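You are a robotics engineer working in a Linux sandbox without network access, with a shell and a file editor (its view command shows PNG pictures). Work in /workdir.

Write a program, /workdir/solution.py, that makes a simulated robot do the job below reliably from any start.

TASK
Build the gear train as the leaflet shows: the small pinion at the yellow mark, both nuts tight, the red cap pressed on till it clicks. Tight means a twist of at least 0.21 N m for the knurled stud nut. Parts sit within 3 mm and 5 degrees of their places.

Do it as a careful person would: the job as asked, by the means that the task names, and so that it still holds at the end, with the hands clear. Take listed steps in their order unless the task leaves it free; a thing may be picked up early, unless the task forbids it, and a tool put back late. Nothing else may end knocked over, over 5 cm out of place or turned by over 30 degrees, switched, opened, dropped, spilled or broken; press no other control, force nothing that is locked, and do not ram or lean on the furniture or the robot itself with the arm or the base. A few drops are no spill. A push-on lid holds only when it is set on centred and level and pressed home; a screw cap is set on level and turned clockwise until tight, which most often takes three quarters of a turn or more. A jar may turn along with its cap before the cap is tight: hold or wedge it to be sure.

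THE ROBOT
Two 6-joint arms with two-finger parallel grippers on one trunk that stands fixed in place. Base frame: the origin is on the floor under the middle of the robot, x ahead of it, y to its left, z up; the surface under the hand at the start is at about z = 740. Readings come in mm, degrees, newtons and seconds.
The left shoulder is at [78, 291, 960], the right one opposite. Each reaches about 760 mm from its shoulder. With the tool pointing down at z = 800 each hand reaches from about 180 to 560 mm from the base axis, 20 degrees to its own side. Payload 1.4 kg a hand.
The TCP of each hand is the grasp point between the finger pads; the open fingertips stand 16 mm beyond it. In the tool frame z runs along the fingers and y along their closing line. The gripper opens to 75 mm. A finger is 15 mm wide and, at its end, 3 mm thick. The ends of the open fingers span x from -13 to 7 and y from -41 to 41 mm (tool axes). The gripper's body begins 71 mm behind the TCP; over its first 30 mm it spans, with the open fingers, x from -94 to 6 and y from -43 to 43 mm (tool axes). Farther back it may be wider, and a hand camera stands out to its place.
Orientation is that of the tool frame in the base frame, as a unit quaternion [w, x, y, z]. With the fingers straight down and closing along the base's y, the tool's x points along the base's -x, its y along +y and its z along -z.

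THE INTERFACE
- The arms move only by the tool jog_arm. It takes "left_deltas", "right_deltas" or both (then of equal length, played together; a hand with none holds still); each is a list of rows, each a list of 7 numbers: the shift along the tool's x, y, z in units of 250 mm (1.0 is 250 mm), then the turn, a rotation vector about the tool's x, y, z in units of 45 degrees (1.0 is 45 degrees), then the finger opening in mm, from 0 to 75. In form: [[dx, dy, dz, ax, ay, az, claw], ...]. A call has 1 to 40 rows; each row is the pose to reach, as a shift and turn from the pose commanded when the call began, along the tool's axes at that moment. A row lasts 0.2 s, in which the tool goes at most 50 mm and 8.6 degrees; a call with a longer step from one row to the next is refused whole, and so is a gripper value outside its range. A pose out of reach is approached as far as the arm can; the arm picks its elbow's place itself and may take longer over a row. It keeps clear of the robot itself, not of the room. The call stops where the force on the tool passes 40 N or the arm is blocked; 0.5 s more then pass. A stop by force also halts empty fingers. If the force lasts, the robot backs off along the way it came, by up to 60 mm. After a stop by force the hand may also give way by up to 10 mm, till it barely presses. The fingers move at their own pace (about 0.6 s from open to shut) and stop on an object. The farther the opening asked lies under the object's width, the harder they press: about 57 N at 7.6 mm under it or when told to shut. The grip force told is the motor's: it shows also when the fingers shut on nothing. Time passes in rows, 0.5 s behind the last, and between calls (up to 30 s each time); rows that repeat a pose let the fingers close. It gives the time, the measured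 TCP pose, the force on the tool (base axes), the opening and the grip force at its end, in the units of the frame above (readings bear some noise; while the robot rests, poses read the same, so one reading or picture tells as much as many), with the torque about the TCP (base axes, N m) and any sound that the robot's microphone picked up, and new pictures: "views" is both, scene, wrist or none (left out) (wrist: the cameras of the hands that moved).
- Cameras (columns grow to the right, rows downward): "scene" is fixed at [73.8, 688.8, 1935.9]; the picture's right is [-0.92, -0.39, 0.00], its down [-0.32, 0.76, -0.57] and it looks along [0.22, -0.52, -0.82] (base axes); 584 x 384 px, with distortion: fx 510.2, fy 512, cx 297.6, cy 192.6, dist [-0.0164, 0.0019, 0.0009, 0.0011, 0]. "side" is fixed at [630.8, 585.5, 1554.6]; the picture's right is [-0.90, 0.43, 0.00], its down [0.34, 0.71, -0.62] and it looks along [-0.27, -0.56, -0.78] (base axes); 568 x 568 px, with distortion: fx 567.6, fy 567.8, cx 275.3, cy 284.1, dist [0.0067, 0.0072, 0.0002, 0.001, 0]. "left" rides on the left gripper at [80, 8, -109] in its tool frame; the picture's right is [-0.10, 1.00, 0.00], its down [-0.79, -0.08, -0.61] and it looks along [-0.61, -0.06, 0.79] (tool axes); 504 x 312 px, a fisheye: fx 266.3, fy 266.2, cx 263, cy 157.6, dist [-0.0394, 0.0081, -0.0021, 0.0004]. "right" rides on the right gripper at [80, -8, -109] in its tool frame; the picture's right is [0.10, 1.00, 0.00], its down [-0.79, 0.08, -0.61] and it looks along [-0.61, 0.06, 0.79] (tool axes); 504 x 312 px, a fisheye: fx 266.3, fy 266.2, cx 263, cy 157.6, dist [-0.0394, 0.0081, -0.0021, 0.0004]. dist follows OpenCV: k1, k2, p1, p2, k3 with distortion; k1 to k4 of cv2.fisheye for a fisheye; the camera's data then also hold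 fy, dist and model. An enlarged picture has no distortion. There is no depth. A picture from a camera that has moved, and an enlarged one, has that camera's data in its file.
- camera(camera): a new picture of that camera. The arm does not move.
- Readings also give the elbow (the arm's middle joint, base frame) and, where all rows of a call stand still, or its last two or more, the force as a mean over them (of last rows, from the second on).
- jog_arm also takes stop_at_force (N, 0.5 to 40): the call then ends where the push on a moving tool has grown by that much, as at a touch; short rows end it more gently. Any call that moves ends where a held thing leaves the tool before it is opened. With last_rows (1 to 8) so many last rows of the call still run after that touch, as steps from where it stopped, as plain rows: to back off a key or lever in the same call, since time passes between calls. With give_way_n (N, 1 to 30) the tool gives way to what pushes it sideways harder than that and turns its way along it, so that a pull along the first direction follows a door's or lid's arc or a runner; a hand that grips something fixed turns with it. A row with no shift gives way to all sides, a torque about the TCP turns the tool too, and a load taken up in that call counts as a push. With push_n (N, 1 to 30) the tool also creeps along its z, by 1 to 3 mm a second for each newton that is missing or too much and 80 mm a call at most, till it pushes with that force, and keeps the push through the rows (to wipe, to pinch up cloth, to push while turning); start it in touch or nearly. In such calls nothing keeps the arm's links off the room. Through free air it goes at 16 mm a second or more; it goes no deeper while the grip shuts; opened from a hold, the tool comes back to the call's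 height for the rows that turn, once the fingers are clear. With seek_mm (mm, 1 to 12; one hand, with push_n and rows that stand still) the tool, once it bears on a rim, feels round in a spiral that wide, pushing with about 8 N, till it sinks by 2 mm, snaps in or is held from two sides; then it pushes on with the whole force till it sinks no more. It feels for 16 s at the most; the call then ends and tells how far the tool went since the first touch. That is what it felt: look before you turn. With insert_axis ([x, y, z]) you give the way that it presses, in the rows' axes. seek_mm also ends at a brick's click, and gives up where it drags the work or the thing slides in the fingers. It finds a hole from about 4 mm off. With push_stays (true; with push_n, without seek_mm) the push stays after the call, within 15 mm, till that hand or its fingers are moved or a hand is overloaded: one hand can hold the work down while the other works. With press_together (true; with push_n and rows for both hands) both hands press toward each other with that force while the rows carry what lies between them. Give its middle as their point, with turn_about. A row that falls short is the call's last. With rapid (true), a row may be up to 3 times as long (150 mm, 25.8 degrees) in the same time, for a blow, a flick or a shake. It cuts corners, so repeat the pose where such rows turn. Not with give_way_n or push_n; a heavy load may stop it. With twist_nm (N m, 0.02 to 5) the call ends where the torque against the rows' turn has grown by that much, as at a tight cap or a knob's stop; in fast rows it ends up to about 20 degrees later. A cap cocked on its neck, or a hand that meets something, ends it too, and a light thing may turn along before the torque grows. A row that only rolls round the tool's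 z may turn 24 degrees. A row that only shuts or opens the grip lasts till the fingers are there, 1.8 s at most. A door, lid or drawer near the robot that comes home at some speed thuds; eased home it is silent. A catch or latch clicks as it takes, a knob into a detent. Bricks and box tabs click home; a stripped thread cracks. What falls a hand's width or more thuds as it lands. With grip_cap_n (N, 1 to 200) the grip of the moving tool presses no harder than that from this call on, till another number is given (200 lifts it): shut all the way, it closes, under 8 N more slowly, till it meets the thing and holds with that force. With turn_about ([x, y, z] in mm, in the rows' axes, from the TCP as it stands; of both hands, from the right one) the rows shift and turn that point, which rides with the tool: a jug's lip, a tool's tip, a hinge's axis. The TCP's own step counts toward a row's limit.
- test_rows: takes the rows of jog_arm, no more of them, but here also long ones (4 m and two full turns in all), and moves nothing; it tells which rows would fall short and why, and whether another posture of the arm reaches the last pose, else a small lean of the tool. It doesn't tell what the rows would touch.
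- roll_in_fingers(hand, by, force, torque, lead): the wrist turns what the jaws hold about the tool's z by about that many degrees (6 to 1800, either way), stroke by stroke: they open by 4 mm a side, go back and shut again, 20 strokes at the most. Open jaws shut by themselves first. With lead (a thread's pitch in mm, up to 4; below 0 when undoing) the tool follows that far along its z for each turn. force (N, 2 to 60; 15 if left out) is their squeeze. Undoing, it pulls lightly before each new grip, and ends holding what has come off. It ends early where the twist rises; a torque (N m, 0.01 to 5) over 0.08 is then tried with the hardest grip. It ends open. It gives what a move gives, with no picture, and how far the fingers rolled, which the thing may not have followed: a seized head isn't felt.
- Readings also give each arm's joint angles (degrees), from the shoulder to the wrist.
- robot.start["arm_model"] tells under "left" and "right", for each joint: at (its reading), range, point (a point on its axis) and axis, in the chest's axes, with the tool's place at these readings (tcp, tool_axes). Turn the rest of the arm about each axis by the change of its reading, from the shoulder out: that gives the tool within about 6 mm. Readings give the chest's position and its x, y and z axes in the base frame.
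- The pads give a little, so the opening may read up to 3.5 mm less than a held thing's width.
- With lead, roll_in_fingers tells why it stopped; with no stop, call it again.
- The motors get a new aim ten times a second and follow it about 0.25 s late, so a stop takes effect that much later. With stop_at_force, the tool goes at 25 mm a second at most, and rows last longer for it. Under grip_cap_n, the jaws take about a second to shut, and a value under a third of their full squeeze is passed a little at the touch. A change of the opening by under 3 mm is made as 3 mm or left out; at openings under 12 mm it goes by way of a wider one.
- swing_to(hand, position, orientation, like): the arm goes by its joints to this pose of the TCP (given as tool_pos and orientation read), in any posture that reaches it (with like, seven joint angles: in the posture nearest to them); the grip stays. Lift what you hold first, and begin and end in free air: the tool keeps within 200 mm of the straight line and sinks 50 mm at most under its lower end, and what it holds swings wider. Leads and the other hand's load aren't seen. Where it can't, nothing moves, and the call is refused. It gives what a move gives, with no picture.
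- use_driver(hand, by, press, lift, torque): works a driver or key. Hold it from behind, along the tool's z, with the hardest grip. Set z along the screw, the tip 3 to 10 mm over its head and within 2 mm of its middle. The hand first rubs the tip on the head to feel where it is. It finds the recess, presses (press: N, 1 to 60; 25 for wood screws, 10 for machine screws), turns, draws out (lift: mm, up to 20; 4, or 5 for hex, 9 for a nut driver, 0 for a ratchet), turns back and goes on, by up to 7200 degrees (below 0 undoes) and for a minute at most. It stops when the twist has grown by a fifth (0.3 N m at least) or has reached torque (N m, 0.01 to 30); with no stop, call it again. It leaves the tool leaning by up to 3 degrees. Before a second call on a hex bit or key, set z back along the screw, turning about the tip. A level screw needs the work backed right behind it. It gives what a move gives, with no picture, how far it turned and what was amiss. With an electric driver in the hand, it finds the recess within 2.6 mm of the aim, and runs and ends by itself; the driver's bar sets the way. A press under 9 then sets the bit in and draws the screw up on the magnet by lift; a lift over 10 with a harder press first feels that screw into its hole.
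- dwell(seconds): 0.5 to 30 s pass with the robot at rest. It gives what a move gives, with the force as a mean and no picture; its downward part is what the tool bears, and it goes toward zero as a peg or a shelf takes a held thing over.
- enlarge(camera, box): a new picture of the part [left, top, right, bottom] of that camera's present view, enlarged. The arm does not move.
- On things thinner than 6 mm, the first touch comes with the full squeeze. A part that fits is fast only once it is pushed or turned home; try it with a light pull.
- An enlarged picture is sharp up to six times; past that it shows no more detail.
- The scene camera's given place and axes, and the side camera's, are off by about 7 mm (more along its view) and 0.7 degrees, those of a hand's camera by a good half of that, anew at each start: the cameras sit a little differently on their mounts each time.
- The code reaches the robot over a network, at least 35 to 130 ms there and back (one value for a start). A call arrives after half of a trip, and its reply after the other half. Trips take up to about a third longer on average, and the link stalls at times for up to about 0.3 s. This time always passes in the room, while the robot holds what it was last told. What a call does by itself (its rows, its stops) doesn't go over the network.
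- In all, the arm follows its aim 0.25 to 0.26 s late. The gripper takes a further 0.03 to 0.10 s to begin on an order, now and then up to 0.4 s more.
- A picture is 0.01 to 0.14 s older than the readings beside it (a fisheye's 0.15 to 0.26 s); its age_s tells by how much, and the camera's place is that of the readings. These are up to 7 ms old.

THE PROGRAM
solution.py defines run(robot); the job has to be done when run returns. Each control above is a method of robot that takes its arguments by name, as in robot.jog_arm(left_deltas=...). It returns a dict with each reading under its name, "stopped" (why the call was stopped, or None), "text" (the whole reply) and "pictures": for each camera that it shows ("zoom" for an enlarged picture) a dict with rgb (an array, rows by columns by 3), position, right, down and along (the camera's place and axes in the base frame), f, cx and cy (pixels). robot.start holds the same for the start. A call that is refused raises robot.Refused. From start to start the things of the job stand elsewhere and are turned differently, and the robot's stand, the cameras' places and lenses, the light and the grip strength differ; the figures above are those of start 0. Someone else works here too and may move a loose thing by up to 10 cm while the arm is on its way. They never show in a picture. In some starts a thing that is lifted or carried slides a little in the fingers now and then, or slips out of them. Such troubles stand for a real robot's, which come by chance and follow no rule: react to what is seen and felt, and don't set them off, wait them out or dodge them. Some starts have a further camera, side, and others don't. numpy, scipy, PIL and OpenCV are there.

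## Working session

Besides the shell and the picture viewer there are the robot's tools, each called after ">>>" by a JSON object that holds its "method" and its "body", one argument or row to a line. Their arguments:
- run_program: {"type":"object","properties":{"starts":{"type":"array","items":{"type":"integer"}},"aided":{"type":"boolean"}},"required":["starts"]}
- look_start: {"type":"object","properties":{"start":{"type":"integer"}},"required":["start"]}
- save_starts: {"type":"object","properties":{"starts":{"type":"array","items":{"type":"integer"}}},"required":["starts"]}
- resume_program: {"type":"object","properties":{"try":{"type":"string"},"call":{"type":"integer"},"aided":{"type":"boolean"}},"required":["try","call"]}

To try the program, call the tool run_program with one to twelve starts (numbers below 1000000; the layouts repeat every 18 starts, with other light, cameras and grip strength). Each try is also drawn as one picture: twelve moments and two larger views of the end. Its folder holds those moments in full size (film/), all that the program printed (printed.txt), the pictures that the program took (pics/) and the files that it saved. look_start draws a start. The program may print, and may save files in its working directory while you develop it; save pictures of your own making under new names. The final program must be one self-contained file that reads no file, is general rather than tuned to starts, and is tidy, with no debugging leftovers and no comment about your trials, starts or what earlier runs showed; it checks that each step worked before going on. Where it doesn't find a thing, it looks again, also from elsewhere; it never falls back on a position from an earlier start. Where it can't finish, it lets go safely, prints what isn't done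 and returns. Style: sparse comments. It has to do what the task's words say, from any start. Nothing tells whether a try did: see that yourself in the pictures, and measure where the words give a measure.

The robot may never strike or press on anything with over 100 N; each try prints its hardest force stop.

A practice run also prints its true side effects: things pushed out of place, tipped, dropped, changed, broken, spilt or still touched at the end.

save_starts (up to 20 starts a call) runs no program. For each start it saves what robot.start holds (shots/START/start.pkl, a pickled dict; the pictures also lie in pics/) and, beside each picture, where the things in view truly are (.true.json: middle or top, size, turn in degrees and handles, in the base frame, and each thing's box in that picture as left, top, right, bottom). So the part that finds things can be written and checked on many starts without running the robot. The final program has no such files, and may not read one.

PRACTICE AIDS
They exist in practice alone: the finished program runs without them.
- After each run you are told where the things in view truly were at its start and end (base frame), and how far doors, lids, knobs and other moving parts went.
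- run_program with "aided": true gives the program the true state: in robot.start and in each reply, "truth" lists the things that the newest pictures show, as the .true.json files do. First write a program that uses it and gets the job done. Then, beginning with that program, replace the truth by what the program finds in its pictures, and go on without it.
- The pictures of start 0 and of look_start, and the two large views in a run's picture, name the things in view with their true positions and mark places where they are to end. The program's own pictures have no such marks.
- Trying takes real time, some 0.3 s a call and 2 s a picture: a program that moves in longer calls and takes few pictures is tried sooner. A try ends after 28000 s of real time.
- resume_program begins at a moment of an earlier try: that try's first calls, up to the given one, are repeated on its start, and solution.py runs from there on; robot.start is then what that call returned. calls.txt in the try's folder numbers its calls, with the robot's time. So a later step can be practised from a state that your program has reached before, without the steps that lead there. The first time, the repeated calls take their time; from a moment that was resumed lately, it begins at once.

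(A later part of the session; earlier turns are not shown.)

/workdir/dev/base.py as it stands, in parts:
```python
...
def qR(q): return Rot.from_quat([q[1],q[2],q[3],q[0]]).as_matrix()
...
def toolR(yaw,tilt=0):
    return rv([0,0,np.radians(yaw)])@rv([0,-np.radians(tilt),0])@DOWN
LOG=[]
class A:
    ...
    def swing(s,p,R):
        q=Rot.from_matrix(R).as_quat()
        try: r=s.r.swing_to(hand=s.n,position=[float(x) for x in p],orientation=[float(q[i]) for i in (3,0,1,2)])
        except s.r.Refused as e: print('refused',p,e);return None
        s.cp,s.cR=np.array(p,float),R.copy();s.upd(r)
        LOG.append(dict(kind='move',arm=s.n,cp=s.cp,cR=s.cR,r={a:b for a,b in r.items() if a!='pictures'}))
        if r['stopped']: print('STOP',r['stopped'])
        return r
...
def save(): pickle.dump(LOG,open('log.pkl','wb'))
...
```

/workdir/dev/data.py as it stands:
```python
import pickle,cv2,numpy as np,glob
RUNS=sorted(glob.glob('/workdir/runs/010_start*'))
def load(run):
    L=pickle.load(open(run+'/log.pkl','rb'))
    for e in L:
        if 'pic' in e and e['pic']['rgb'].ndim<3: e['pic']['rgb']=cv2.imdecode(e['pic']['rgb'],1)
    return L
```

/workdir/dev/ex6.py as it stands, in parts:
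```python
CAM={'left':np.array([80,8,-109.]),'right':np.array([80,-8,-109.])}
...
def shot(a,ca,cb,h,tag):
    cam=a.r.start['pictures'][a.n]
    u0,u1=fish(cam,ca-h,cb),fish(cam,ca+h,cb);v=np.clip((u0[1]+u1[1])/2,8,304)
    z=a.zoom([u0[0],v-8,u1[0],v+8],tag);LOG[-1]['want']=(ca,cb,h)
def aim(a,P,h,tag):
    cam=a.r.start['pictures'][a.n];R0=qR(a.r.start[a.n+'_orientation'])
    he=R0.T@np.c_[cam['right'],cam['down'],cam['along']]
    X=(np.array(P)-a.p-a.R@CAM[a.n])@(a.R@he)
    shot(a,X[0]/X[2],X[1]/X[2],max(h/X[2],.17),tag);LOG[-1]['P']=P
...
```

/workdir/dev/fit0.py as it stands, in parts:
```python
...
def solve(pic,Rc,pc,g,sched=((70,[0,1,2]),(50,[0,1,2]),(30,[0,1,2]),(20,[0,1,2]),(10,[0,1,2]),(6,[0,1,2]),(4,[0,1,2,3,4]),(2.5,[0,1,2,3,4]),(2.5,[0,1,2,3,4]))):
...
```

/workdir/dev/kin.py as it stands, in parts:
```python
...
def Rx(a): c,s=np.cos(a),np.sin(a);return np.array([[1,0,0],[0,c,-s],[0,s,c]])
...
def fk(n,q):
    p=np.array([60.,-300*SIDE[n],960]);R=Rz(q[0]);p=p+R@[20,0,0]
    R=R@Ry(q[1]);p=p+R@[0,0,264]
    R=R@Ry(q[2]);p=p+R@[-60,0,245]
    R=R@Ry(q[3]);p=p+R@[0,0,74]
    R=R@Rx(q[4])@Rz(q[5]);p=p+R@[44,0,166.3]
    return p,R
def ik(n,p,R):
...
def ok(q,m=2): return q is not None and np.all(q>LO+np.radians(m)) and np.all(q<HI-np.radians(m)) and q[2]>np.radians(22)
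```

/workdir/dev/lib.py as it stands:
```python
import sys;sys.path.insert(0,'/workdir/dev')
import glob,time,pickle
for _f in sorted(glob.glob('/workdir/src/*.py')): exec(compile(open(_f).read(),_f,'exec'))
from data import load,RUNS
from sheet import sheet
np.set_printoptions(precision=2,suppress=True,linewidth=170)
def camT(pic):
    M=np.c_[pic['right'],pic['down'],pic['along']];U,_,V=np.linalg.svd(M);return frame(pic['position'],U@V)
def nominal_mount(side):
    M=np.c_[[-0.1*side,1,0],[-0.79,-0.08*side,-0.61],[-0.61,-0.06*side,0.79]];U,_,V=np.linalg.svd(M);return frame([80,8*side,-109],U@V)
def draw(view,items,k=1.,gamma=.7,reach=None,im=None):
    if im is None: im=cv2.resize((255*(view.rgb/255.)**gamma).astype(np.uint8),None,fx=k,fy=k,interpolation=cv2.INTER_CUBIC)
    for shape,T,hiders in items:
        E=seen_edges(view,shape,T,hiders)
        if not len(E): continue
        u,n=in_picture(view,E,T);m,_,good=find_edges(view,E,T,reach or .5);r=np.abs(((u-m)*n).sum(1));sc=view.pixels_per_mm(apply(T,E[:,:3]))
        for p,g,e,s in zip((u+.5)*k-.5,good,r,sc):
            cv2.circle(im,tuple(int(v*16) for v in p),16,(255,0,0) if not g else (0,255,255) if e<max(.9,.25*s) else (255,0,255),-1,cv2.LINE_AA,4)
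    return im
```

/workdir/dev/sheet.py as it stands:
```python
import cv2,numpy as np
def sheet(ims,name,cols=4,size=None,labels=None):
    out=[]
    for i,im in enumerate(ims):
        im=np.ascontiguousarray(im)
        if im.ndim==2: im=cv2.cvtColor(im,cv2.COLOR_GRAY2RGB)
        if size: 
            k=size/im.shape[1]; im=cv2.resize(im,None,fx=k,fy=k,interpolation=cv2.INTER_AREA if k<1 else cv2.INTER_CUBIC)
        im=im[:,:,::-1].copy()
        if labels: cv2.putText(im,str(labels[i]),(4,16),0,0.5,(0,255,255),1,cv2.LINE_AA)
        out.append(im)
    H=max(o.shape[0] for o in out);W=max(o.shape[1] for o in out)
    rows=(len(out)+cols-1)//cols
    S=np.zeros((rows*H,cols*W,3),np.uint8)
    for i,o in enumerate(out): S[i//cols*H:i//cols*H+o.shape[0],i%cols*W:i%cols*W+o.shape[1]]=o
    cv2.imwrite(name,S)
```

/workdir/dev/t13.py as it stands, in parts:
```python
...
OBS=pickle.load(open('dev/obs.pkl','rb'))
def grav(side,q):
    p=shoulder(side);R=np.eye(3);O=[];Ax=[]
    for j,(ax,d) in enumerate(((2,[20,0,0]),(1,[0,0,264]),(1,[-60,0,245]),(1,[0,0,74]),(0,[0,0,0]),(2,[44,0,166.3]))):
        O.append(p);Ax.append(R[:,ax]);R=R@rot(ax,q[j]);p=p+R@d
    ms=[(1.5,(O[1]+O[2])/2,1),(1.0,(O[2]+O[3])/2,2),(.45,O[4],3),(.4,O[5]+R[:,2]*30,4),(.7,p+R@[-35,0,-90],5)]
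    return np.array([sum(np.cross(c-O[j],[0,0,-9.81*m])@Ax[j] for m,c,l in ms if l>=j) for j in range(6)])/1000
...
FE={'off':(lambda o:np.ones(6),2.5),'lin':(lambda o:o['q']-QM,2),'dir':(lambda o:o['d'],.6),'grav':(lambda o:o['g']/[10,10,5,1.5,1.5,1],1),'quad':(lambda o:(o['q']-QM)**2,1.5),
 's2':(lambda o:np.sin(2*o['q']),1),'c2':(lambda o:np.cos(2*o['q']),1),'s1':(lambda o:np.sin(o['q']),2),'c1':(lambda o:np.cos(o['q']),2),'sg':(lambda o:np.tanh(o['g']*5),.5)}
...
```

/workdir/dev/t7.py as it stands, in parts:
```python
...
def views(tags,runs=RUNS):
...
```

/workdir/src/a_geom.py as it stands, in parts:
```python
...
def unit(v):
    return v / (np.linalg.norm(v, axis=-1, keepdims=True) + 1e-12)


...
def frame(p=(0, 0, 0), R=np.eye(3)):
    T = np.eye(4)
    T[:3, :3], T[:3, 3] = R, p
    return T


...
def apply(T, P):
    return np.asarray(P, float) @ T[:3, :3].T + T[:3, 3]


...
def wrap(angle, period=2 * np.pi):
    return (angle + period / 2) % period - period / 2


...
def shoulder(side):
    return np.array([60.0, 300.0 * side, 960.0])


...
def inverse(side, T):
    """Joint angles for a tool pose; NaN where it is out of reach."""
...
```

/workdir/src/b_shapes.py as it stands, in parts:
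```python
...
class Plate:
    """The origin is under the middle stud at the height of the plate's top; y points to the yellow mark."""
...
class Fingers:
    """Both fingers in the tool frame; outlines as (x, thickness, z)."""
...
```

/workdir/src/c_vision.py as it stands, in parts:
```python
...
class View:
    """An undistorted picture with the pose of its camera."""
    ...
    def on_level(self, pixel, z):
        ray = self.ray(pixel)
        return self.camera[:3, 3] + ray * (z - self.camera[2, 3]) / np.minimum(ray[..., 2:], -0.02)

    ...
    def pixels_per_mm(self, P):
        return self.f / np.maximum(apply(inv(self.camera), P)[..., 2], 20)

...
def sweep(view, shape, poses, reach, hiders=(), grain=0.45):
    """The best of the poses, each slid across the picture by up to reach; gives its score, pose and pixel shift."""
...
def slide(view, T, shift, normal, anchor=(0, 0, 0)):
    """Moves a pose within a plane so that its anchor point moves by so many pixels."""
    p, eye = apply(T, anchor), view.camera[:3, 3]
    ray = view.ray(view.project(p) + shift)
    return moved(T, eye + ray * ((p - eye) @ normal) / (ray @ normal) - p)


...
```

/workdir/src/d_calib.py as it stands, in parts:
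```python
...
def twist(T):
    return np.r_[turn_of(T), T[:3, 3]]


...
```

```bash
cd /workdir; cat > dev/ex7.py <<'E'
def run(robot):
    th=robot.start['truth'];C=[np.array(t['centre']) for t in th if 'quad' in t['name']][0]
    LOG.append(dict(kind='start',C=C,truth=th))
    a=A(robot,'left');b=A(robot,'right');b.swing([290,-450,1000],toolR(0));n='left';sh=np.array([60,300])
    shot(a,0,-.1,.4,'fingers')
    yaw=np.degrees(np.arctan2(*(C[:2]-sh)[::-1]))
    for tilt in range(10,45,3):
        R=toolR(yaw,tilt);p=np.array([C[0],C[1],770])-R@(CAM[n]+np.array([-.2,0,.98])*330);q0=ik(n,p,R)
        if ok(q0,12): break
    a.swing(p,R);print(np.degrees(q0),p)
    cam=robot.start['pictures'][n];he=qR(robot.start[n+'_orientation']).T@np.c_[cam['right'],cam['down'],cam['along']]
    def fine(q):
        if not ok(q,2): return False
        p,R=fk(n,q);c=p+R@CAM[n];X=(np.array([C[0],C[1],775])-c)@(R@he)
        return p[2]>870 and c[2]>900 and c[0]>190 and p[0]<C[0]+110 and abs(X[0]/X[2])<.9 and -.62<X[1]/X[2]<.15
    cur=[q0]
    def go(qs,tag):
        rows=[]
        for q in qs:
            m=int(np.ceil(max(np.abs(q-cur[0]).max()/np.radians(3),.01)));rows+=[(*fk(n,cur[0]+(q-cur[0])*i/m),75) for i in range(1,m+1)]*1;rows+=[rows[-1]];cur[0]=q
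        while rows: a.rows(rows[:40]);rows=rows[40:]
        if tag: aim(a,[C[0],C[1],775],135,tag);LOG[-1]['cq']=qs
    for j,span in enumerate((30,25,30,40,45,110)):
        e=np.eye(6)[j];vals=[v for v in np.radians(np.linspace(-span,span,41)) if fine(q0+e*v)]
        vals=np.linspace(vals[0],vals[-1],8);go([q0+e*vals[0]],None)
        for v in list(vals[1:])+list(vals[-2::-2]): go([q0+e*v],'sweep%d'%j)
        go([q0],None)
        if j in (0,1,3,5):
            st=np.radians((.25,.5,0,.4,0,.6)[j]);go([q0-e*.06,q0],'loop%d'%j)
            for k in list(range(1,7))+list(range(5,-1,-1)): go([q0-e*st*k],'loop%d'%j)
    rng=np.random.default_rng(0);k=0
    for it in range(100000):
        R=toolR(yaw+rng.uniform(-80,80),rng.uniform(-5,45))@Rx(rng.uniform(-.3,.3));p=np.array([C[0],C[1],770])-R@(CAM[n]+np.array([rng.uniform(-.6,0),rng.uniform(-.5,.5),1])*rng.uniform(200,360))
        q=ik(n,p,R)
        if q is None or not all(fine(q+np.radians(3)*s) for s in (0,1,-1)) or not all(fk(n,cur[0]+(q-cur[0])*t)[0][2]>865 for t in (.25,.5,.75)): continue
        s=rng.choice([-1,1],6)
        if not ok(q-s*.06,1): continue
        go([q-s*.06,q],'rand');k+=1
        if k==36: break
    for e in LOG:
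        if 'pic' in e: e['pic']['rgb']=cv2.imencode('.png',e['pic']['rgb'])[1]
    save()
E
(cat dev/base.py dev/kin.py; sed -n '1,/^def run/p' dev/ex6.py | head -n -1; cat dev/ex7.py) > solution.py; python -c "import solution"
```

```text
(no output)
```

>>> {"method": "run_program", "body": {
  "starts": [20,23,31],
  "aided": true
}}

```text
start 20: the program ran to its end; ended at 437 s after 332 calls; force stops 0; side effects: none; picture: runs/011_start20/film.png
truly, at the start (base frame, mm): bronze gear bush middle [494.0, 247.0, 761.0], turned -113.0 degrees; bronze gear bush middle [343.0, -48.0, 761.0], turned -175.0 degrees; bronze gear bush middle [339.0, 235.0, 761.0], turned 116.0 degrees; small pinion middle [352.0, 126.0, 746.0], turned 57.0 degrees; short spacer middle [325.0, -1.0, 746.0], turned 36.0 degrees; long spacer middle [545.0, 40.0, 752.0], turned -24.0 degrees; double gear middle [418.0, -194.0, 758.0], turned -146.0 degrees; brass gear middle [453.0, -397.0, 752.0], turned 41.0 degrees; orange tie bar middle [550.0, -131.0, 745.0], turned -82.0 degrees; knurled stud nut middle [429.0, 162.0, 749.0], turned -55.0 degrees; knurled stud nut middle [711.0, 283.0, 749.0], turned -127.0 degrees; red dust cap middle [562.0, -260.0, 748.0], turned -75.0 degrees; green gear quadrant middle [455.0, 0.0, 784.0], turned -90.0 degrees
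truly, at the end (base frame, mm): bronze gear bush middle [494.0, 247.0, 761.0], turned -113.0 degrees; bronze gear bush middle [343.0, -48.0, 761.0], turned -175.0 degrees; bronze gear bush middle [339.0, 235.0, 761.0], turned 116.0 degrees; small pinion middle [352.0, 126.0, 746.0], turned 57.0 degrees; short spacer middle [325.0, -1.0, 746.0], turned 36.0 degrees; long spacer middle [545.0, 40.0, 752.0], turned -24.0 degrees; double gear middle [418.0, -194.0, 758.0], turned -146.0 degrees; brass gear middle [453.0, -397.0, 752.0], turned 41.0 degrees; orange tie bar middle [550.0, -131.0, 745.0], turned -82.0 degrees; knurled stud nut middle [429.0, 162.0, 749.0], turned -55.0 degrees; knurled stud nut middle [711.0, 283.0, 749.0], turned -127.0 degrees; red dust cap middle [562.0, -260.0, 748.0], turned -75.0 degrees; green gear quadrant middle [455.0, 0.0, 784.0], turned -90.0 degrees; leaflet middle [752.0, 15.0, 873.0], turned -87.0 degrees
[-38.24  37.28  54.35  72.37  -0.28  -0.99] [413.82  21.23 979.95]

start 23: the program ran to its end; ended at 414 s after 327 calls; force stops 0; side effects: none; picture: runs/011_start23/film.png
truly, at the start (base frame, mm): bronze gear bush middle [256.0, 78.0, 761.0], turned -109.0 degrees; bronze gear bush middle [257.0, 370.0, 761.0], turned 12.0 degrees; bronze gear bush middle [416.0, 450.0, 761.0], turned 21.0 degrees; small pinion middle [257.0, 158.0, 746.0], turned -83.0 degrees; short spacer middle [343.0, 244.0, 746.0], turned 66.0 degrees; long spacer middle [449.0, 116.0, 752.0], turned 9.0 degrees; double gear middle [257.0, -238.0, 758.0], turned 8.0 degrees; brass gear middle [245.0, -384.0, 752.0], turned -88.0 degrees; orange tie bar middle [482.0, -88.0, 745.0], turned -126.0 degrees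; knurled stud nut middle [448.0, 172.0, 749.0], turned 112.0 degrees; knurled stud nut middle [418.0, 245.0, 749.0], turned -113.0 degrees; red dust cap middle [436.0, -201.0, 748.0], turned 133.0 degrees; green gear quadrant middle [355.0, 0.0, 784.0], turned -90.0 degrees
truly, at the end (base frame, mm): bronze gear bush middle [256.0, 78.0, 761.0], turned -109.0 degrees; bronze gear bush middle [257.0, 370.0, 761.0], turned 12.0 degrees; bronze gear bush middle [416.0, 450.0, 761.0], turned 21.0 degrees; small pinion middle [257.0, 158.0, 746.0], turned -83.0 degrees; short spacer middle [343.0, 244.0, 746.0], turned 66.0 degrees; long spacer middle [449.0, 116.0, 752.0], turned 9.0 degrees; double gear middle [257.0, -238.0, 758.0], turned 8.0 degrees; brass gear middle [245.0, -384.0, 752.0], turned -88.0 degrees; orange tie bar middle [482.0, -88.0, 745.0], turned -126.0 degrees; knurled stud nut middle [448.0, 172.0, 749.0], turned 112.0 degrees; knurled stud nut middle [418.0, 245.0, 749.0], turned -113.0 degrees; red dust cap middle [436.0, -201.0, 748.0], turned 133.0 degrees; green gear quadrant middle [355.0, 0.0, 784.0], turned -90.0 degrees; leaflet middle [706.0, 20.0, 873.0], turned -100.0 degrees
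[-46.59  29.4   65.73  74.87  -0.19  -1.1 ] [332.86  11.11 983.57]

start 31: the program ran to its end; ended at 440 s after 334 calls; force stops 0; side effects: none; picture: runs/011_start31/film.png
truly, at the start (base frame, mm): bronze gear bush middle [460.0, 288.0, 761.0], turned 150.0 degrees; bronze gear bush middle [253.0, 132.0, 761.0], turned 161.0 degrees; bronze gear bush middle [224.0, 203.0, 761.0], turned 115.0 degrees; small pinion middle [343.0, 291.0, 746.0], turned 161.0 degrees; short spacer middle [450.0, 234.0, 746.0], turned 137.0 degrees; long spacer middle [435.0, 375.0, 752.0], turned -13.0 degrees; double gear middle [318.0, -107.0, 758.0], turned 176.0 degrees; brass gear middle [279.0, -222.0, 752.0], turned -58.0 degrees; orange tie bar middle [493.0, -36.0, 745.0], turned -79.0 degrees; knurled stud nut middle [532.0, 236.0, 749.0], turned 9.0 degrees; knurled stud nut middle [562.0, 358.0, 749.0], turned -108.0 degrees; red dust cap middle [407.0, -118.0, 748.0], turned -2.0 degrees; green gear quadrant middle [355.0, 100.0, 784.0], turned -90.0 degrees; leaflet middle [699.0, 80.0, 873.0], turned -98.0 degrees
truly, at the end (base frame, mm): bronze gear bush middle [460.0, 288.0, 761.0], turned 150.0 degrees; bronze gear bush middle [253.0, 132.0, 761.0], turned 161.0 degrees; bronze gear bush middle [224.0, 203.0, 761.0], turned 115.0 degrees; small pinion middle [343.0, 291.0, 746.0], turned 161.0 degrees; short spacer middle [450.0, 234.0, 746.0], turned 137.0 degrees; long spacer middle [435.0, 375.0, 752.0], turned -13.0 degrees; double gear middle [318.0, -107.0, 758.0], turned 176.0 degrees; brass gear middle [279.0, -222.0, 752.0], turned -58.0 degrees; orange tie bar middle [493.0, -36.0, 745.0], turned -79.0 degrees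; knurled stud nut middle [532.0, 236.0, 749.0], turned 9.0 degrees; knurled stud nut middle [562.0, 358.0, 749.0], turned -108.0 degrees; red dust cap middle [407.0, -118.0, 748.0], turned -2.0 degrees; green gear quadrant middle [355.0, 100.0, 784.0], turned -90.0 degrees; leaflet middle [699.0, 80.0, 873.0], turned -98.0 degrees
[-35.46  13.73  87.43  68.84  -0.23  -1.3 ] [331.11 106.53 983.57]
```

```bash
cd /workdir; cat >> src/e_find.py <<'E'


def green_patch(view):
    """Middle, heading of the long side, and area of the largest green patch, taken to lie at the plate's height."""
    smooth = cv2.GaussianBlur(view.light, (0, 0), 1.5)
    redness = np.log(smooth[..., 0] / smooth[..., 1])
    green = (redness < min(np.percentile(redness, 70) - 0.24, 0.03)) & (smooth[..., 1] > 1.06 * smooth[..., 2])
    count, labels = cv2.connectedComponents(cv2.morphologyEx(green.astype(np.uint8), cv2.MORPH_OPEN, np.ones((5, 5))))
    best = None
    for k in range(1, count):
        points = view.on_level(np.argwhere(labels == k)[::5, ::-1], Plate.level)[:, :2].astype(np.float32)
        area = 5 * (view.pixels_per_mm(np.c_[points, np.full(len(points), Plate.level)]) ** -2).sum()
        if len(points) > 100 and (best is None or area > best[2]):
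            middle, (w, h), angle = cv2.minAreaRect(points)
            best = np.array([*middle, Plate.level]), (angle + 90 * (h > w)) * DEG, area
    return best


def fit_plate(views, guess, hiders, tool, doubt):
    """The plate's pose in pictures from one spot; doubt is how far, in mm, the guess may be off."""
    sigma = [2, 2, 2.5] + [max(doubt, 4)] * 3
    reaches = [r for r in (40, 28, 18, 12, 8, 5, 3) if r <= doubt]
    rough = Fit(views[:1], Plate(False), guess, sigma, reaches, hiders, tool)
    return Fit(views, Plate(), rough.pose, sigma, [2, 1.2, 0.7], hiders, tool, guess)


def fit_fingers(picture, mount, opening):
    """The camera's true place in the tool frame, and how well the fingers' outline bore it out."""
    view, fingers = View(picture, mount), Fingers(opening)
    _, T, shift = sweep(view, fingers, [frame(mount[:3, 2] * d) for d in np.arange(-18, 19, 1.5)], 16, grain=0.6)
    fit = Fit([view], fingers, slide(view, T, shift, mount[:3, 2]), [0.4] * 3 + [5] * 3, [2, 1, 0.5, 0.3], (), mount, frame())
    return inv(fit.pose) @ mount, fit.support
E
cat > dev/t14.py <<'E'
from lib import *
OUT={}
for r in sorted(glob.glob('runs/011_start*')):
    L=load(r);Z=[e for e in L if e['kind']=='zoom'];e=Z[0];M=inv(frame(e['p'],e['R']))@camT(e['pic']);M[:3,3]=[80,8,-109]
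    M,s=fit_fingers(e['pic'],M,e['w']);W=frame([*L[0]['C'][:2],Plate.level]);O=[]
    for e in Z[1:]:
        tool=frame(e['p'],e['R']);v=View(e['pic'],tool@M);hid=[(Fingers(e['w']),tool)];g=green_patch(v)
        f=max([fit_plate([v],G,hid,tool,d) for G,d in ((W,40),(frame(g[0],rot(2,wrap(g[1]-np.pi/2,np.pi))),28))],key=lambda f:f.support)
        O.append(dict(tag=e['tag'],q=inverse(1,tool),cq=e['cq'],seen=inv(tool)@f.pose,W=W,cov=np.linalg.inv(f.information+1e-4*np.eye(6)),sup=f.support,area=g[2]))
    print(r,s,np.percentile([o['sup'] for o in O],[0,5,50]),np.percentile([o['area'] for o in O],[0,5,50,100]));OUT[r[-2:]]=O
pickle.dump(OUT,open('dev/sweeps.pkl','wb'))
E
python dev/t14.py; cat > dev/t15.py <<'E'
from lib import *
S=pickle.load(open('dev/sweeps.pkl','rb'))
for k,O in S.items():
    print('start',k)
    for o in O: o['e']=(inverse(1,o['W']@inv(o['seen']))-o['q'])/DEG
    for j in range(6):
        W=[o for o in O if o['tag']=='sweep%d'%j]
        print(' j',j,'q',' '.join('%6.1f'%(o['q'][j]/DEG) for o in W),'\n      e',' '.join('%6.2f'%o['e'][j] for o in W),' others sd',np.std([o['e'] for o in W],0))
        W=[o for o in O if o['tag']=='loop%d'%j]
        if W: print('   loop cmd',' '.join('%5.2f'%((o['cq'][-1][j]-W[0]['q'][j])/DEG) for o in W),'\n       read',' '.join('%5.2f'%((o['q'][j]-W[0]['q'][j])/DEG) for o in W),'\n       true',' '.join('%5.2f'%(o['e'][j]-W[0]['e'][j]+(o['q'][j]-W[0]['q'][j])/DEG) for o in W))
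E
python dev/t15.py
```

```text
runs/011_start20 0.9891891891891892 [0.62 0.72 0.78] [10181.22 16666.74 22271.9  26615.86]
runs/011_start23 0.9680851063829787 [0.4  0.73 0.78] [12476.72 17122.24 22497.02 28102.43]
runs/011_start31 0.9880952380952381 [0.35 0.69 0.74] [11225.53 15639.65 22514.54 28253.08]
start 20
 j 0 q  -48.7  -42.6  -36.3  -30.3  -24.0  -17.8  -11.6  -17.2  -29.5  -41.9  -54.6 
      e   0.69   0.84   0.81   0.95   0.94   0.75   0.72   1.10   1.30   1.16   1.15  others sd [0.19 0.71 1.17 0.57 0.38 0.16]
   loop cmd  0.40  0.15 -0.10 -0.35 -0.60 -0.85 -1.10 -0.85 -0.60 -0.35 -0.10  0.15  0.40 
       read  0.00 -0.04 -0.20 -0.34 -0.41 -0.75 -0.95 -0.87 -0.71 -0.66 -0.59 -0.20  0.07 
       true  0.00  0.01  0.00 -0.01 -0.02 -0.39 -0.60 -0.61 -0.63 -0.59 -0.54 -0.17  0.05
 j 1 q   33.7   37.0   39.9   42.0   45.1   47.3   49.8   49.7   44.1   38.6   33.0 
      e   2.42   2.04   1.97   1.78   1.75   1.15   1.07   0.94   1.42   2.48   2.53  others sd [0.1  0.55 0.98 0.76 0.17 0.09]
   loop cmd  0.67  0.17 -0.33 -0.83 -1.33 -1.83 -2.33 -1.83 -1.33 -0.83 -0.33  0.17  0.67 
       read  0.00  0.04  0.10  0.06 -0.02 -0.55 -0.85 -1.18 -1.16 -1.07 -1.13 -0.27 -0.16 
       true  0.00 -0.13  0.07  0.14  0.22 -0.24 -0.45 -1.08 -0.91 -0.94 -0.89 -0.17 -0.09
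 j 2 q   54.1   57.8   61.1   64.6   68.0   72.1   75.7   72.7   65.9   59.3   52.1 
      e  -3.60  -2.15  -1.34  -1.04  -1.21  -1.24  -1.27  -1.61  -0.99  -2.05  -4.57  others sd [0.08 0.59 1.1  0.88 0.16 0.11]
 j 3 q   70.2   72.4   74.8   76.7   79.5   81.5   84.4   82.5   78.2   73.5   69.4 
      e   4.10   4.00   3.98   3.51   2.89   3.21   2.66   3.81   3.93   4.17   4.68  others sd [0.06 0.41 0.74 0.57 0.12 0.09]
   loop cmd  0.36 -0.04 -0.44 -0.84 -1.24 -1.64 -2.04 -1.64 -1.24 -0.84 -0.44 -0.04  0.36 
       read  0.00 -0.15 -0.13 -0.44 -0.99 -1.13 -1.22 -1.37 -1.21 -1.45 -0.99 -0.79  0.09 
       true  0.00  0.21  0.38 -0.28 -0.44 -0.51 -0.72 -1.04 -0.64 -0.71 -0.52 -0.45  0.50
 j 4 q  -27.3  -17.4   -7.9    2.0   11.6   21.0   30.8   22.2    3.1  -16.5  -35.6 
      e   1.84   1.74   1.59   1.43   1.08   1.23   1.14   1.35   1.38   1.77   2.06  others sd [0.07 0.2  0.42 0.47 0.3  0.13]
 j 5 q  -79.6  -48.5  -17.2   14.5   45.9   77.4  108.7   78.1   15.5  -47.3 -110.4 
      e   4.45   4.46   4.46   4.51   4.53   3.90   4.29   4.24   4.66   4.54   4.79  others sd [0.25 0.74 1.37 0.96 0.31 0.22]
   loop cmd  0.36 -0.24 -0.84 -1.44 -2.04 -2.64 -3.24 -2.64 -2.04 -1.44 -0.84 -0.24  0.36 
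       read  0.00 -0.06 -0.35 -0.90 -1.70 -2.29 -2.85 -2.65 -2.54 -1.99 -1.19 -0.60  0.01 
       true  0.00  0.05 -0.22 -0.78 -1.52 -2.25 -2.86 -2.69 -2.56 -1.99 -1.31 -0.61  0.04
start 23
 j 0 q  -57.8  -51.1  -44.2  -37.3  -30.6  -23.8  -16.8  -23.3  -37.0  -50.8  -64.3 
      e  -1.29  -1.03  -0.87  -0.81  -0.66  -0.65  -0.57  -0.37  -0.51  -0.81  -1.17  others sd [0.27 0.63 1.08 0.77 0.48 0.23]
   loop cmd  0.27  0.02 -0.23 -0.48 -0.73 -0.98 -1.23 -0.98 -0.73 -0.48 -0.23  0.02  0.27 
       read  0.00 -0.10 -0.19 -0.28 -0.50 -0.77 -0.99 -0.91 -0.81 -0.65 -0.38 -0.12  0.03 
       true  0.00  0.02  0.01 -0.05 -0.21 -0.56 -0.74 -0.77 -0.71 -0.69 -0.49 -0.20  0.07
 j 1 q   25.2   28.9   31.7   34.6   38.4   41.3   45.1   43.1   36.9   30.5   23.8 
      e   1.06   0.82   1.14   0.86   0.62   0.55   0.37   1.19   0.87   0.89   1.14  others sd [0.06 0.25 0.37 0.33 0.04 0.08]
   loop cmd  0.81  0.31 -0.19 -0.69 -1.19 -1.69 -2.19 -1.69 -1.19 -0.69 -0.19  0.31  0.81 
       read  0.00 -0.02  0.02 -0.02 -0.50 -0.94 -1.52 -1.42 -1.50 -1.29 -0.85 -0.60  0.23 
       true  0.00 -0.01 -0.06 -0.04 -0.41 -0.84 -1.51 -1.48 -1.51 -1.33 -1.01 -0.67  0.14
 j 2 q   66.1   69.5   72.6   76.1   79.6   82.5   86.3   83.8   77.2   69.8   64.0 
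      e  -1.34  -1.60  -0.85  -0.51  -0.31  -0.17   0.07  -0.14  -0.67  -0.91  -1.64  others sd [0.09 0.37 0.57 0.49 0.1  0.24]
 j 3 q   72.3   74.5   75.9   78.4   80.5   81.8   84.6   83.3   79.2   75.4   71.0 
      e   0.74   0.62   0.72   0.71   0.51   0.61   0.60   0.66   0.57   0.76   1.36  others sd [0.06 0.07 0.11 0.21 0.06 0.1 ]
   loop cmd  0.81  0.41  0.01 -0.39 -0.79 -1.19 -1.59 -1.19 -0.79 -0.39  0.01  0.41  0.81 
       read  0.00  0.06  0.09 -0.73 -0.51 -1.18 -1.49 -1.54 -0.90 -0.96 -0.41 -0.42  0.03 
       true  0.00  0.13  0.13 -0.54 -0.55 -1.04 -1.58 -1.66 -0.82 -0.90 -0.42 -0.42  0.02
 j 4 q  -27.1  -17.5   -7.6    1.8   11.4   20.9   30.7   22.2    2.9  -16.2  -35.4 
      e  -2.05  -2.18  -1.98  -2.27  -2.40  -2.44  -2.33  -2.40  -2.03  -1.94  -1.95  others sd [0.07 0.06 0.12 0.12 0.19 0.07]
 j 5 q  -79.9  -48.6  -17.0   14.5   45.8   77.1  108.8   77.9   15.1  -47.6 -110.9 
      e   0.13   0.08   0.11   0.14   0.34  -0.22   0.25  -0.08   0.39   0.21   0.51  others sd [0.2  0.54 0.85 0.58 0.31 0.2 ]
   loop cmd  0.35 -0.25 -0.85 -1.45 -2.05 -2.65 -3.25 -2.65 -2.05 -1.45 -0.85 -0.25  0.35 
       read  0.00 -0.06 -0.34 -1.04 -1.83 -2.29 -2.91 -2.67 -2.38 -1.60 -1.11 -0.59  0.14 
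       true  0.00  0.08 -0.23 -0.98 -1.68 -2.29 -2.69 -2.65 -2.36 -1.70 -1.01 -0.64  0.13
start 31
 j 0 q  -48.0  -41.0  -34.0  -27.1  -20.1  -12.9   -5.7  -12.2  -26.1  -40.3  -54.5 
      e  -0.48  -0.18  -0.13  -0.12   0.09   0.14   0.37   0.42   0.23   0.23  -0.32  others sd [0.27 0.27 0.4  0.29 0.38 0.23]
   loop cmd -0.02 -0.27 -0.52 -0.77 -1.02 -1.27 -1.52 -1.27 -1.02 -0.77 -0.52 -0.27 -0.02 
       read  0.00 -0.15 -0.27 -0.41 -0.82 -1.00 -1.26 -1.20 -1.14 -0.99 -0.89 -0.65 -0.23 
       true  0.00 -0.01 -0.06 -0.11 -0.50 -0.71 -0.95 -0.95 -0.95 -1.00 -0.86 -0.71 -0.28
 j 1 q   10.7   14.4   18.0   21.5   25.2   29.1   33.2   30.6   23.5   15.7    8.2 
      e   0.19   0.16  -0.02   0.13   0.11  -0.07  -0.27  -0.01   0.23   0.20   0.28  others sd [0.05 0.15 0.21 0.28 0.08 0.09]
   loop cmd  0.65  0.15 -0.35 -0.85 -1.35 -1.85 -2.35 -1.85 -1.35 -0.85 -0.35  0.15  0.65 
       read  0.00 -0.00 -0.07 -0.05 -0.52 -0.99 -1.45 -1.34 -1.29 -1.30 -0.80 -0.41  0.09 
       true  0.00 -0.01 -0.08 -0.08 -0.57 -1.07 -1.52 -1.43 -1.38 -1.40 -0.91 -0.49 -0.05
 j 2 q   87.7   90.8   94.4   97.7  101.6  104.4  108.1  105.8   98.9   91.8   85.2 
      e  -0.85  -0.66  -0.30   0.16   0.69   0.85   0.47   0.78   0.35  -0.43  -0.86  others sd [0.16 0.48 0.63 0.63 0.16 0.19]
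 j 3 q   67.5   70.2   73.0   76.3   78.9   81.9   84.7   82.6   77.0   71.6   65.5 
      e   0.86   0.96   0.75   0.70   0.67   0.32   0.26   0.54   0.71   0.78   1.03  others sd [0.1  0.1  0.11 0.23 0.07 0.08]
   loop cmd  0.20 -0.20 -0.60 -1.00 -1.40 -1.80 -2.20 -1.80 -1.40 -1.00 -0.60 -0.20  0.20 
       read  0.00  0.00 -0.15 -0.46 -0.59 -1.04 -1.52 -1.45 -1.42 -1.44 -0.91 -0.53 -0.03 
       true  0.00  0.02 -0.11 -0.25 -0.61 -1.03 -1.40 -1.45 -1.31 -1.24 -0.81 -0.50  0.02
 j 4 q  -27.2  -17.2   -7.7    1.8   11.8   21.0   30.9   22.2    2.6  -16.4  -35.4 
      e  -0.23  -0.33  -0.43  -0.52  -0.75  -0.68  -0.67  -0.72  -0.42  -0.11  -0.28  others sd [0.09 0.14 0.17 0.16 0.21 0.08]
 j 5 q  -79.9  -48.5  -17.0   13.9   45.3   77.1  108.5   77.5   15.0  -47.8 -110.9 
      e  -1.23  -1.52  -1.44  -1.27  -0.89  -2.06  -1.71  -1.91  -1.31  -1.52  -1.06  others sd [0.34 0.51 0.74 0.55 0.3  0.33]
   loop cmd  0.25 -0.35 -0.95 -1.55 -2.15 -2.75 -3.35 -2.75 -2.15 -1.55 -0.95 -0.35  0.25 
       read  0.00 -0.12 -0.52 -1.39 -1.68 -2.43 -3.13 -2.93 -2.59 -1.79 -1.22 -0.67 -0.05 
       true  0.00 -0.18 -0.56 -1.34 -1.67 -2.40 -3.10 -2.91 -2.75 -1.91 -1.38 -0.73 -0.14
```

```bash
cd /workdir; cat > dev/t16.py <<'E'
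from t13 import *
S=pickle.load(open('dev/sweeps.pkl','rb'))
LK=np.array([[20,0,0],[0,0,264],[-60,0,245],[0,0,74],[0,0,0],[44,0,166.3]],float);AX=[2,1,1,1,0,2]
def chain(q):
    T=frame(shoulder(1));F=[T]
    for j in range(6): T=T@frame(R=rot(AX[j],q[j]));F.append(T);T=T@frame(LK[j])
    return F+[T]
def adj(T):
    A=np.zeros((6,6));R,p=T[:3,:3],T[:3,3];A[:3,:3]=A[3:,3:]=R;A[3:,:3]=np.cross(p,R.T).T;return A
for k,O in S.items():
    d=np.zeros(6);prev=O[0]['q']
    for o in O:
        for q in list(o['cq'][:-1])+[o['q']]: d=np.clip(d+(q-prev)/(.2*DEG),-1,1);prev=q
        o['d']=d;o['g']=grav(1,o['q'])
def model(O,fs,links):
    x=None
    for it in range(3):
        A=[];b=[];RAW=[]
        for o in O:
            F=np.array([FE[f][0](o)*FE[f][1]*DEG for f in fs]);n=F.size
            if x is None: x=np.zeros(n+len(links))
            q=o['q']+(F*x[:n].reshape(-1,6)).sum(0);C=chain(q);T=C[-1];Ad=[adj(inv(T)@c) for c in C]
            Jq=np.array([Ad[j+1][:,AX[j]] for j in range(6)]).T
            Jl=np.array([Ad[i][:,a]*(1*DEG if a<3 else 3) for i,a in links]).reshape(-1,6).T
            J=np.hstack([Jq*f for f in F]+[Jl]);r=twist(inv(T)@o['W']@inv(o['seen']))-Jl@x[n:]
            L=np.linalg.cholesky(np.linalg.inv(o['cov']*2+np.diag(np.r_[[.05*DEG]*3,[.25]*3]**2)+Jq@np.diag((np.array([.05,.04,.05,.08,.06,.08])*DEG)**2)@Jq.T)).T
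            w=1/np.sqrt(1+(L@r)@(L@r)/20) if it else 1
            A.append(L@J*w);b.append(L@r*w);RAW.append(r)
        A=np.vstack(A);b=np.concatenate(b);H=A.T@A+np.eye(len(x));dx=np.linalg.solve(H,A.T@b-x);x=x+dx
    R=np.array(RAW);R[:,:3]/=DEG
    return .5*(np.sum((b-A@dx)**2)+x@x+np.linalg.slogdet(H)[1]),x,n,R
if __name__=='__main__':
  base=[(0,3),(0,4),(0,5)]
  for fs,links in eval(sys.argv[1]):
    out=[model([o for o in O if o['sup']>.6 and not o['tag'].startswith('loop')],fs,links) for O in S.values()]
    print(fs,links,[round(o[0]) for o in out],np.mean([np.abs(o[3]).mean(0) for o in out],0))
    if sys.argv[2:]:
        for o in out: print(o[1][:o[2]].reshape(-1,6)*np.array([FE[f][1] for f in fs])[:,None],o[1][o[2]:]*[1 if a<3 else 3 for i,a in links])
E
python dev/t16.py "[(['off'],[]),(['off','dir'],[]),(['off','dir','s2','c2'],[]),(['off','dir','s2','c2'],[(7,a) for a in range(6)]),(['off','dir','s2','c2'],[(2,2)]),(['off','dir','s2','c2'],[(0,a) for a in range(6)]),(['off','dir','s2','c2'],[(i,a) for a in range(6) for i in range(8)]),(['off','dir'],[(i,a) for a in range(6) for i in range(8)]),(['off','dir','grav'],[(i,a) for a in range(6) for i in range(8)])]" | sed 's/\[(0, 0), (1, 0).*(7, 5)\]/ALL/'
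```

```text
['off'] [] [494, 436, 427] [0.24 0.28 0.14 1.22 0.91 1.04]
['off', 'dir'] [] [468, 436, 411] [0.23 0.28 0.1  1.13 0.81 1.01]
['off', 'dir', 's2', 'c2'] [] [459, 435, 413] [0.22 0.29 0.12 0.95 0.64 0.93]
['off', 'dir', 's2', 'c2'] [(7, 0), (7, 1), (7, 2), (7, 3), (7, 4), (7, 5)] [445, 382, 370] [0.21 0.26 0.11 0.82 0.52 0.89]
['off', 'dir', 's2', 'c2'] [(2, 2)] [457, 432, 412] [0.22 0.29 0.12 0.94 0.66 0.93]
['off', 'dir', 's2', 'c2'] [(0, 0), (0, 1), (0, 2), (0, 3), (0, 4), (0, 5)] [367, 375, 404] [0.18 0.25 0.09 0.72 0.63 0.85]
['off', 'dir', 's2', 'c2'] ALL [360, 356, 373] [0.16 0.2  0.08 0.62 0.48 0.73]
['off', 'dir'] ALL [356, 352, 365] [0.18 0.26 0.08 0.62 0.49 0.76]
['off', 'dir', 'grav'] ALL [329, 335, 342] [0.16 0.2  0.09 0.6  0.48 0.74]
```

```bash
cd /workdir; python dev/t16.py "[(['off','dir','grav'],[(i,a) for i in (0,7) for a in range(6)]),(['off','dir','grav'],[(i,a) for i in (0,7) for a in range(6)]+[(2,2)]),(['off','dir','grav','s2','c2'],[(i,a) for i in (0,7) for a in range(6)]),(['off','dir','grav'],[(i,a) for i in (0,) for a in range(6)]),(['off','dir','grav'],[(i,a) for i in (7,) for a in range(6)]),(['off','dir','grav','lin'],[])]" | sed 's/\[(0, 0), (0, 1).*(7, 5)/B+T/'; python dev/t16.py "[(['off','dir','grav'],[(i,a) for i in (0,7) for a in range(6)])]" v | tail -n +2
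```

```text
['off', 'dir', 'grav'] B+T] [326, 313, 322] [0.16 0.23 0.08 0.65 0.51 0.8 ]
['off', 'dir', 'grav'] B+T, (2, 2)] [329, 315, 324] [0.16 0.23 0.08 0.65 0.51 0.8 ]
['off', 'dir', 'grav', 's2', 'c2'] B+T] [330, 327, 337] [0.16 0.19 0.08 0.59 0.49 0.75]
['off', 'dir', 'grav'] [(0, 0), (0, 1), (0, 2), (0, 3), (0, 4), (0, 5)] [332, 326, 355] [0.18 0.22 0.08 0.71 0.6  0.84]
['off', 'dir', 'grav'] [(7, 0), (7, 1), (7, 2), (7, 3), (7, 4), (7, 5)] [428, 355, 336] [0.2  0.26 0.1  0.87 0.55 0.89]
['off', 'dir', 'grav', 'lin'] [] [428, 407, 387] [0.21 0.25 0.11 0.98 0.59 0.91]
[[ 0.24  0.89 -0.24  2.56  1.71  3.21]
 [-0.16 -0.04 -0.03 -0.02 -0.06 -0.06]
 [ 0.    0.08 -0.02  0.81  1.84  0.04]] [-0.4  -0.97  0.04  8.61  2.04 -1.56 -0.17 -0.04  0.47 -0.45  0.54  1.1 ]
[[-0.39 -0.07  0.72 -0.65 -1.55  0.39]
 [-0.13 -0.05 -0.02 -0.03 -0.06 -0.06]
 [ 0.    0.66  0.14  0.62  1.05 -0.37]] [-0.14 -0.87 -0.06  0.59 -1.91  1.18 -0.14 -0.04  0.05 -1.03  0.09 -1.18]
[[-0.08  0.17  0.19 -0.56 -0.16 -1.36]
 [-0.15 -0.06 -0.01 -0.03 -0.07 -0.05]
 [ 0.    0.46  0.38  0.74  1.12 -0.46]] [-0.22 -0.68 -0.01  0.23  1.89  2.51 -0.29  0.05 -0.19 -1.22 -0.28 -1.05]
```

```bash
cd /workdir; cat > dev/t17.py <<'E'
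from t13 import *
LK=np.array([[20,0,0],[0,0,264],[-60,0,245],[0,0,74],[0,0,0],[44,0,166.3]],float);AX=[2,1,1,1,0,2]
def chain(side,q):
    T=frame(shoulder(side));F=[T]
    for j in range(6): T=T@frame(R=rot(AX[j],q[j]));F.append(T);T=T@frame(LK[j])
    return F+[T]
def adj(T):
    A=np.zeros((6,6));R,p=T[:3,:3],T[:3,3];A[:3,:3]=A[3:,3:]=R;A[3:,:3]=np.cross(p,R.T).T;return A
def model(key,fs,links,use=lambda o:True):
    O=[o for o in OBS[key] if o['q'][3]<83*DEG];side=key[1];x=None
    for it in range(4):
        A=[];b=[];RAW=[]
        for o in O:
            if 'g' not in o: o['g']=grav(side,o['q'])
            F=np.array([FE[f][0](o)*FE[f][1]*DEG for f in fs]);n=F.size
            if x is None: x=np.zeros(n+len(links))
            q=o['q']+(F*x[:n].reshape(-1,6)).sum(0);C=chain(side,q);T=C[-1];Ad=[adj(inv(T)@c) for c in C]
            Jq=np.array([Ad[j+1][:,AX[j]] for j in range(6)]).T
            Jl=np.array([Ad[i][:,a]*(1*DEG if a<3 else 3)*(1 if i==0 else .3) for i,a in links]).reshape(-1,6).T
            J=np.hstack([Jq*f for f in F]+[Jl]);N=Jq@np.diag((np.array([.08,.06,.08,.12,.1,.2])*DEG)**2)@Jq.T
            if 'seen' in o:
                r=twist(inv(T)@o['W']@inv(o['seen']))-Jl@x[n:];cov=o['cov']*2+np.diag(np.r_[[.05*DEG]*3,[.4]*3]**2)+N
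            else:
                B=np.c_[-np.cross(o['X'],np.eye(3)).T,np.eye(3)];r=apply(inv(T),o['P'])-o['X']-B@Jl@x[n:];J=B@J;u=unit(o['X']-o['eye'])
                cov=B@N@B.T+np.eye(3)*.25+np.outer(u,u)*(1 if o['tag']!='survey' else 200)
                if o['tag']!='survey': RAW.append(T[:3,:3]@r)
            if not use(o): continue
            L=np.linalg.cholesky(np.linalg.inv(cov)).T;w=1/np.sqrt(1+(L@r)@(L@r)/20) if it else 1
            A.append(L@J*w);b.append(L@r*w)
        A=np.vstack(A);b=np.concatenate(b);H=A.T@A+np.eye(len(x));dx=np.linalg.solve(H,A.T@b-x);x=x+dx
    return .5*(np.sum((b-A@dx)**2)+x@x+np.linalg.slogdet(H)[1]),x,n,np.array(RAW)
B=[(0,a) for a in range(6)];T_=[(7,a) for a in range(6)]
for fs,links,nm in ((['off'],[],''),(['off','dir'],[],''),(['off','dir','grav'],[],''),(['off','dir','grav'],B,'B'),(['off','dir','grav'],B+T_,'BT'),(['off','dir','grav','lin'],B+T_,'BT'),(['off','dir','grav','s2','c2'],B+T_,'BT'),(['off','dir','grav','s2','c2'],[],''),(['off','dir','grav'],B+T_+[(2,2)],'BT3')):
    out={k:model(k,fs,links) for k in OBS};R=np.vstack([o[3] for o in out.values()])
    R2=np.vstack([model(k,fs,links,lambda o:'seen' in o)[3] for k in OBS])
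    print(fs,nm,'ev %.1f'%np.mean([o[0] for o in out.values()]),'fit',R.std(0),'plate only',R2.mean(0),R2.std(0))
    if nm=='BT' and len(fs)==3 or len(fs)==5 and nm:
        for side in (1,-1):
            X=np.array([o[1] for k,o in out.items() if k[1]==side]);n=6*len(fs);sc=np.r_[np.repeat([FE[f][1] for f in fs],6),1,1,1,3,3,3,.3,.3,.3,.9,.9,.9]
            print(np.c_[(X.mean(0)*sc).reshape(-1,6),(X.std(0)*sc).reshape(-1,6)])
E
python dev/t17.py
```

```text
['off']  ev 109.8 fit [2.19 2.98 2.38] plate only [ 1.13 -0.17 -0.14] [2.82 3.99 2.87]
['off', 'dir']  ev 111.4 fit [2.09 2.64 2.14] plate only [ 1.76 -0.31 -0.66] [3.27 3.69 2.91]
['off', 'dir', 'grav']  ev 108.7 fit [1.98 2.49 1.58] plate only [ 1.04 -0.22 -0.96] [3.52 3.62 2.67]
['off', 'dir', 'grav'] B ev 92.8 fit [1.1  1.2  1.14] plate only [ 1.26  0.09 -2.08] [3.14 2.49 3.27]
['off', 'dir', 'grav'] BT ev 93.4 fit [1.05 1.14 1.14] plate only [ 1.17  0.09 -2.12] [2.99 2.67 3.14]
[[-0.17 -0.    0.39 -0.06  0.3   0.85  0.35  0.99  0.89  1.84  1.42  1.79]
 [-0.06 -0.05 -0.12 -0.26 -0.25 -0.54  0.05  0.12  0.18  0.28  0.11  0.34]
 [ 0.    0.44 -0.36  0.99  0.89  0.    0.    0.42  0.6   0.53  0.75  0.06]
 [-0.13 -0.68 -0.03  0.99  1.61 -1.48  0.22  0.38  0.06  6.51  2.52  1.26]
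 [-0.09  0.03  0.01 -0.41  0.   -0.16  0.21  0.3   0.07  0.51  0.62  0.3 ]]
[[ 0.13  0.36 -0.07  0.32  0.41  0.06  0.38  1.16  0.76  1.87  1.44  2.07]
 [-0.14 -0.08 -0.15 -0.31 -0.32 -0.69  0.15  0.16  0.23  0.33  0.22  0.57]
 [ 0.    0.26 -0.1   1.    1.02  0.01  0.    0.51  0.38  0.46  0.73  0.04]
 [ 0.08 -0.6   0.02  1.37 -0.3   0.26  0.37  0.59  0.06  5.87  2.76  1.87]
 [ 0.1   0.05  0.01 -0.21 -0.1  -0.34  0.18  0.22  0.05  0.76  0.41  0.29]]
['off', 'dir', 'grav', 'lin'] BT ev 98.1 fit [1.03 1.04 1.11] plate only [ 1.61  0.02 -2.04] [4.12 3.5  3.68]
['off', 'dir', 'grav', 's2', 'c2'] BT ev 100.2 fit [0.87 1.01 1.07] plate only [ 1.94  0.27 -1.65] [4.67 3.1  4.04]
[[ 0.04  0.34  0.35 -0.09  0.77  0.79  0.39  1.09  0.86  1.76  1.25  1.73]
 [-0.06 -0.07 -0.14 -0.26 -0.21 -0.48  0.06  0.16  0.21  0.24  0.13  0.26]
 [ 0.   -0.04 -0.01  0.91  0.27 -0.    0.    0.3   0.44  0.59  0.21  0.03]
 [ 0.27  0.15  0.04  0.16 -0.56 -0.2   0.29  0.58  0.15  0.71  0.33  0.36]
 [-0.06 -0.24  0.1  -0.01 -0.46  0.09  0.3   0.21  0.32  0.35  0.75  0.48]
 [-0.22 -0.75  0.01  1.98  0.94 -1.68  0.26  0.42  0.06  6.05  2.7   0.75]
 [-0.1  -0.11  0.01 -0.62  0.05  0.06  0.2   0.27  0.07  0.63  0.67  0.24]]
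[[-0.14  0.56 -0.19  0.37  0.28  0.01  0.35  0.92  0.98  1.54  1.68  1.96]
 [-0.17 -0.11 -0.16 -0.31 -0.26 -0.52  0.17  0.16  0.22  0.32  0.21  0.42]
 [ 0.    0.06  0.06  0.91  0.19  0.01  0.    0.26  0.33  0.53  0.16  0.04]
 [ 0.29  0.17  0.    0.18 -0.68 -0.37  0.42  0.43  0.22  0.48  0.44  0.42]
 [ 0.27 -0.13  0.05  0.06  0.2   0.17  0.21  0.4   0.24  0.44  0.62  0.44]
 [ 0.24 -0.68 -0.02  1.81 -0.09 -0.02  0.4   0.47  0.06  4.58  2.95  1.43]
 [ 0.11 -0.05  0.   -0.22 -0.05 -0.21  0.18  0.25  0.04  0.63  0.37  0.28]]
['off', 'dir', 'grav', 's2', 'c2']  ev 105.8 fit [1.45 1.62 1.26] plate only [ 1.92  0.4  -0.97] [5.16 3.88 3.35]
['off', 'dir', 'grav'] BT3 ev 93.5 fit [1.05 1.12 1.14] plate only [ 1.15  0.08 -2.12] [3.03 2.67 3.14]
```

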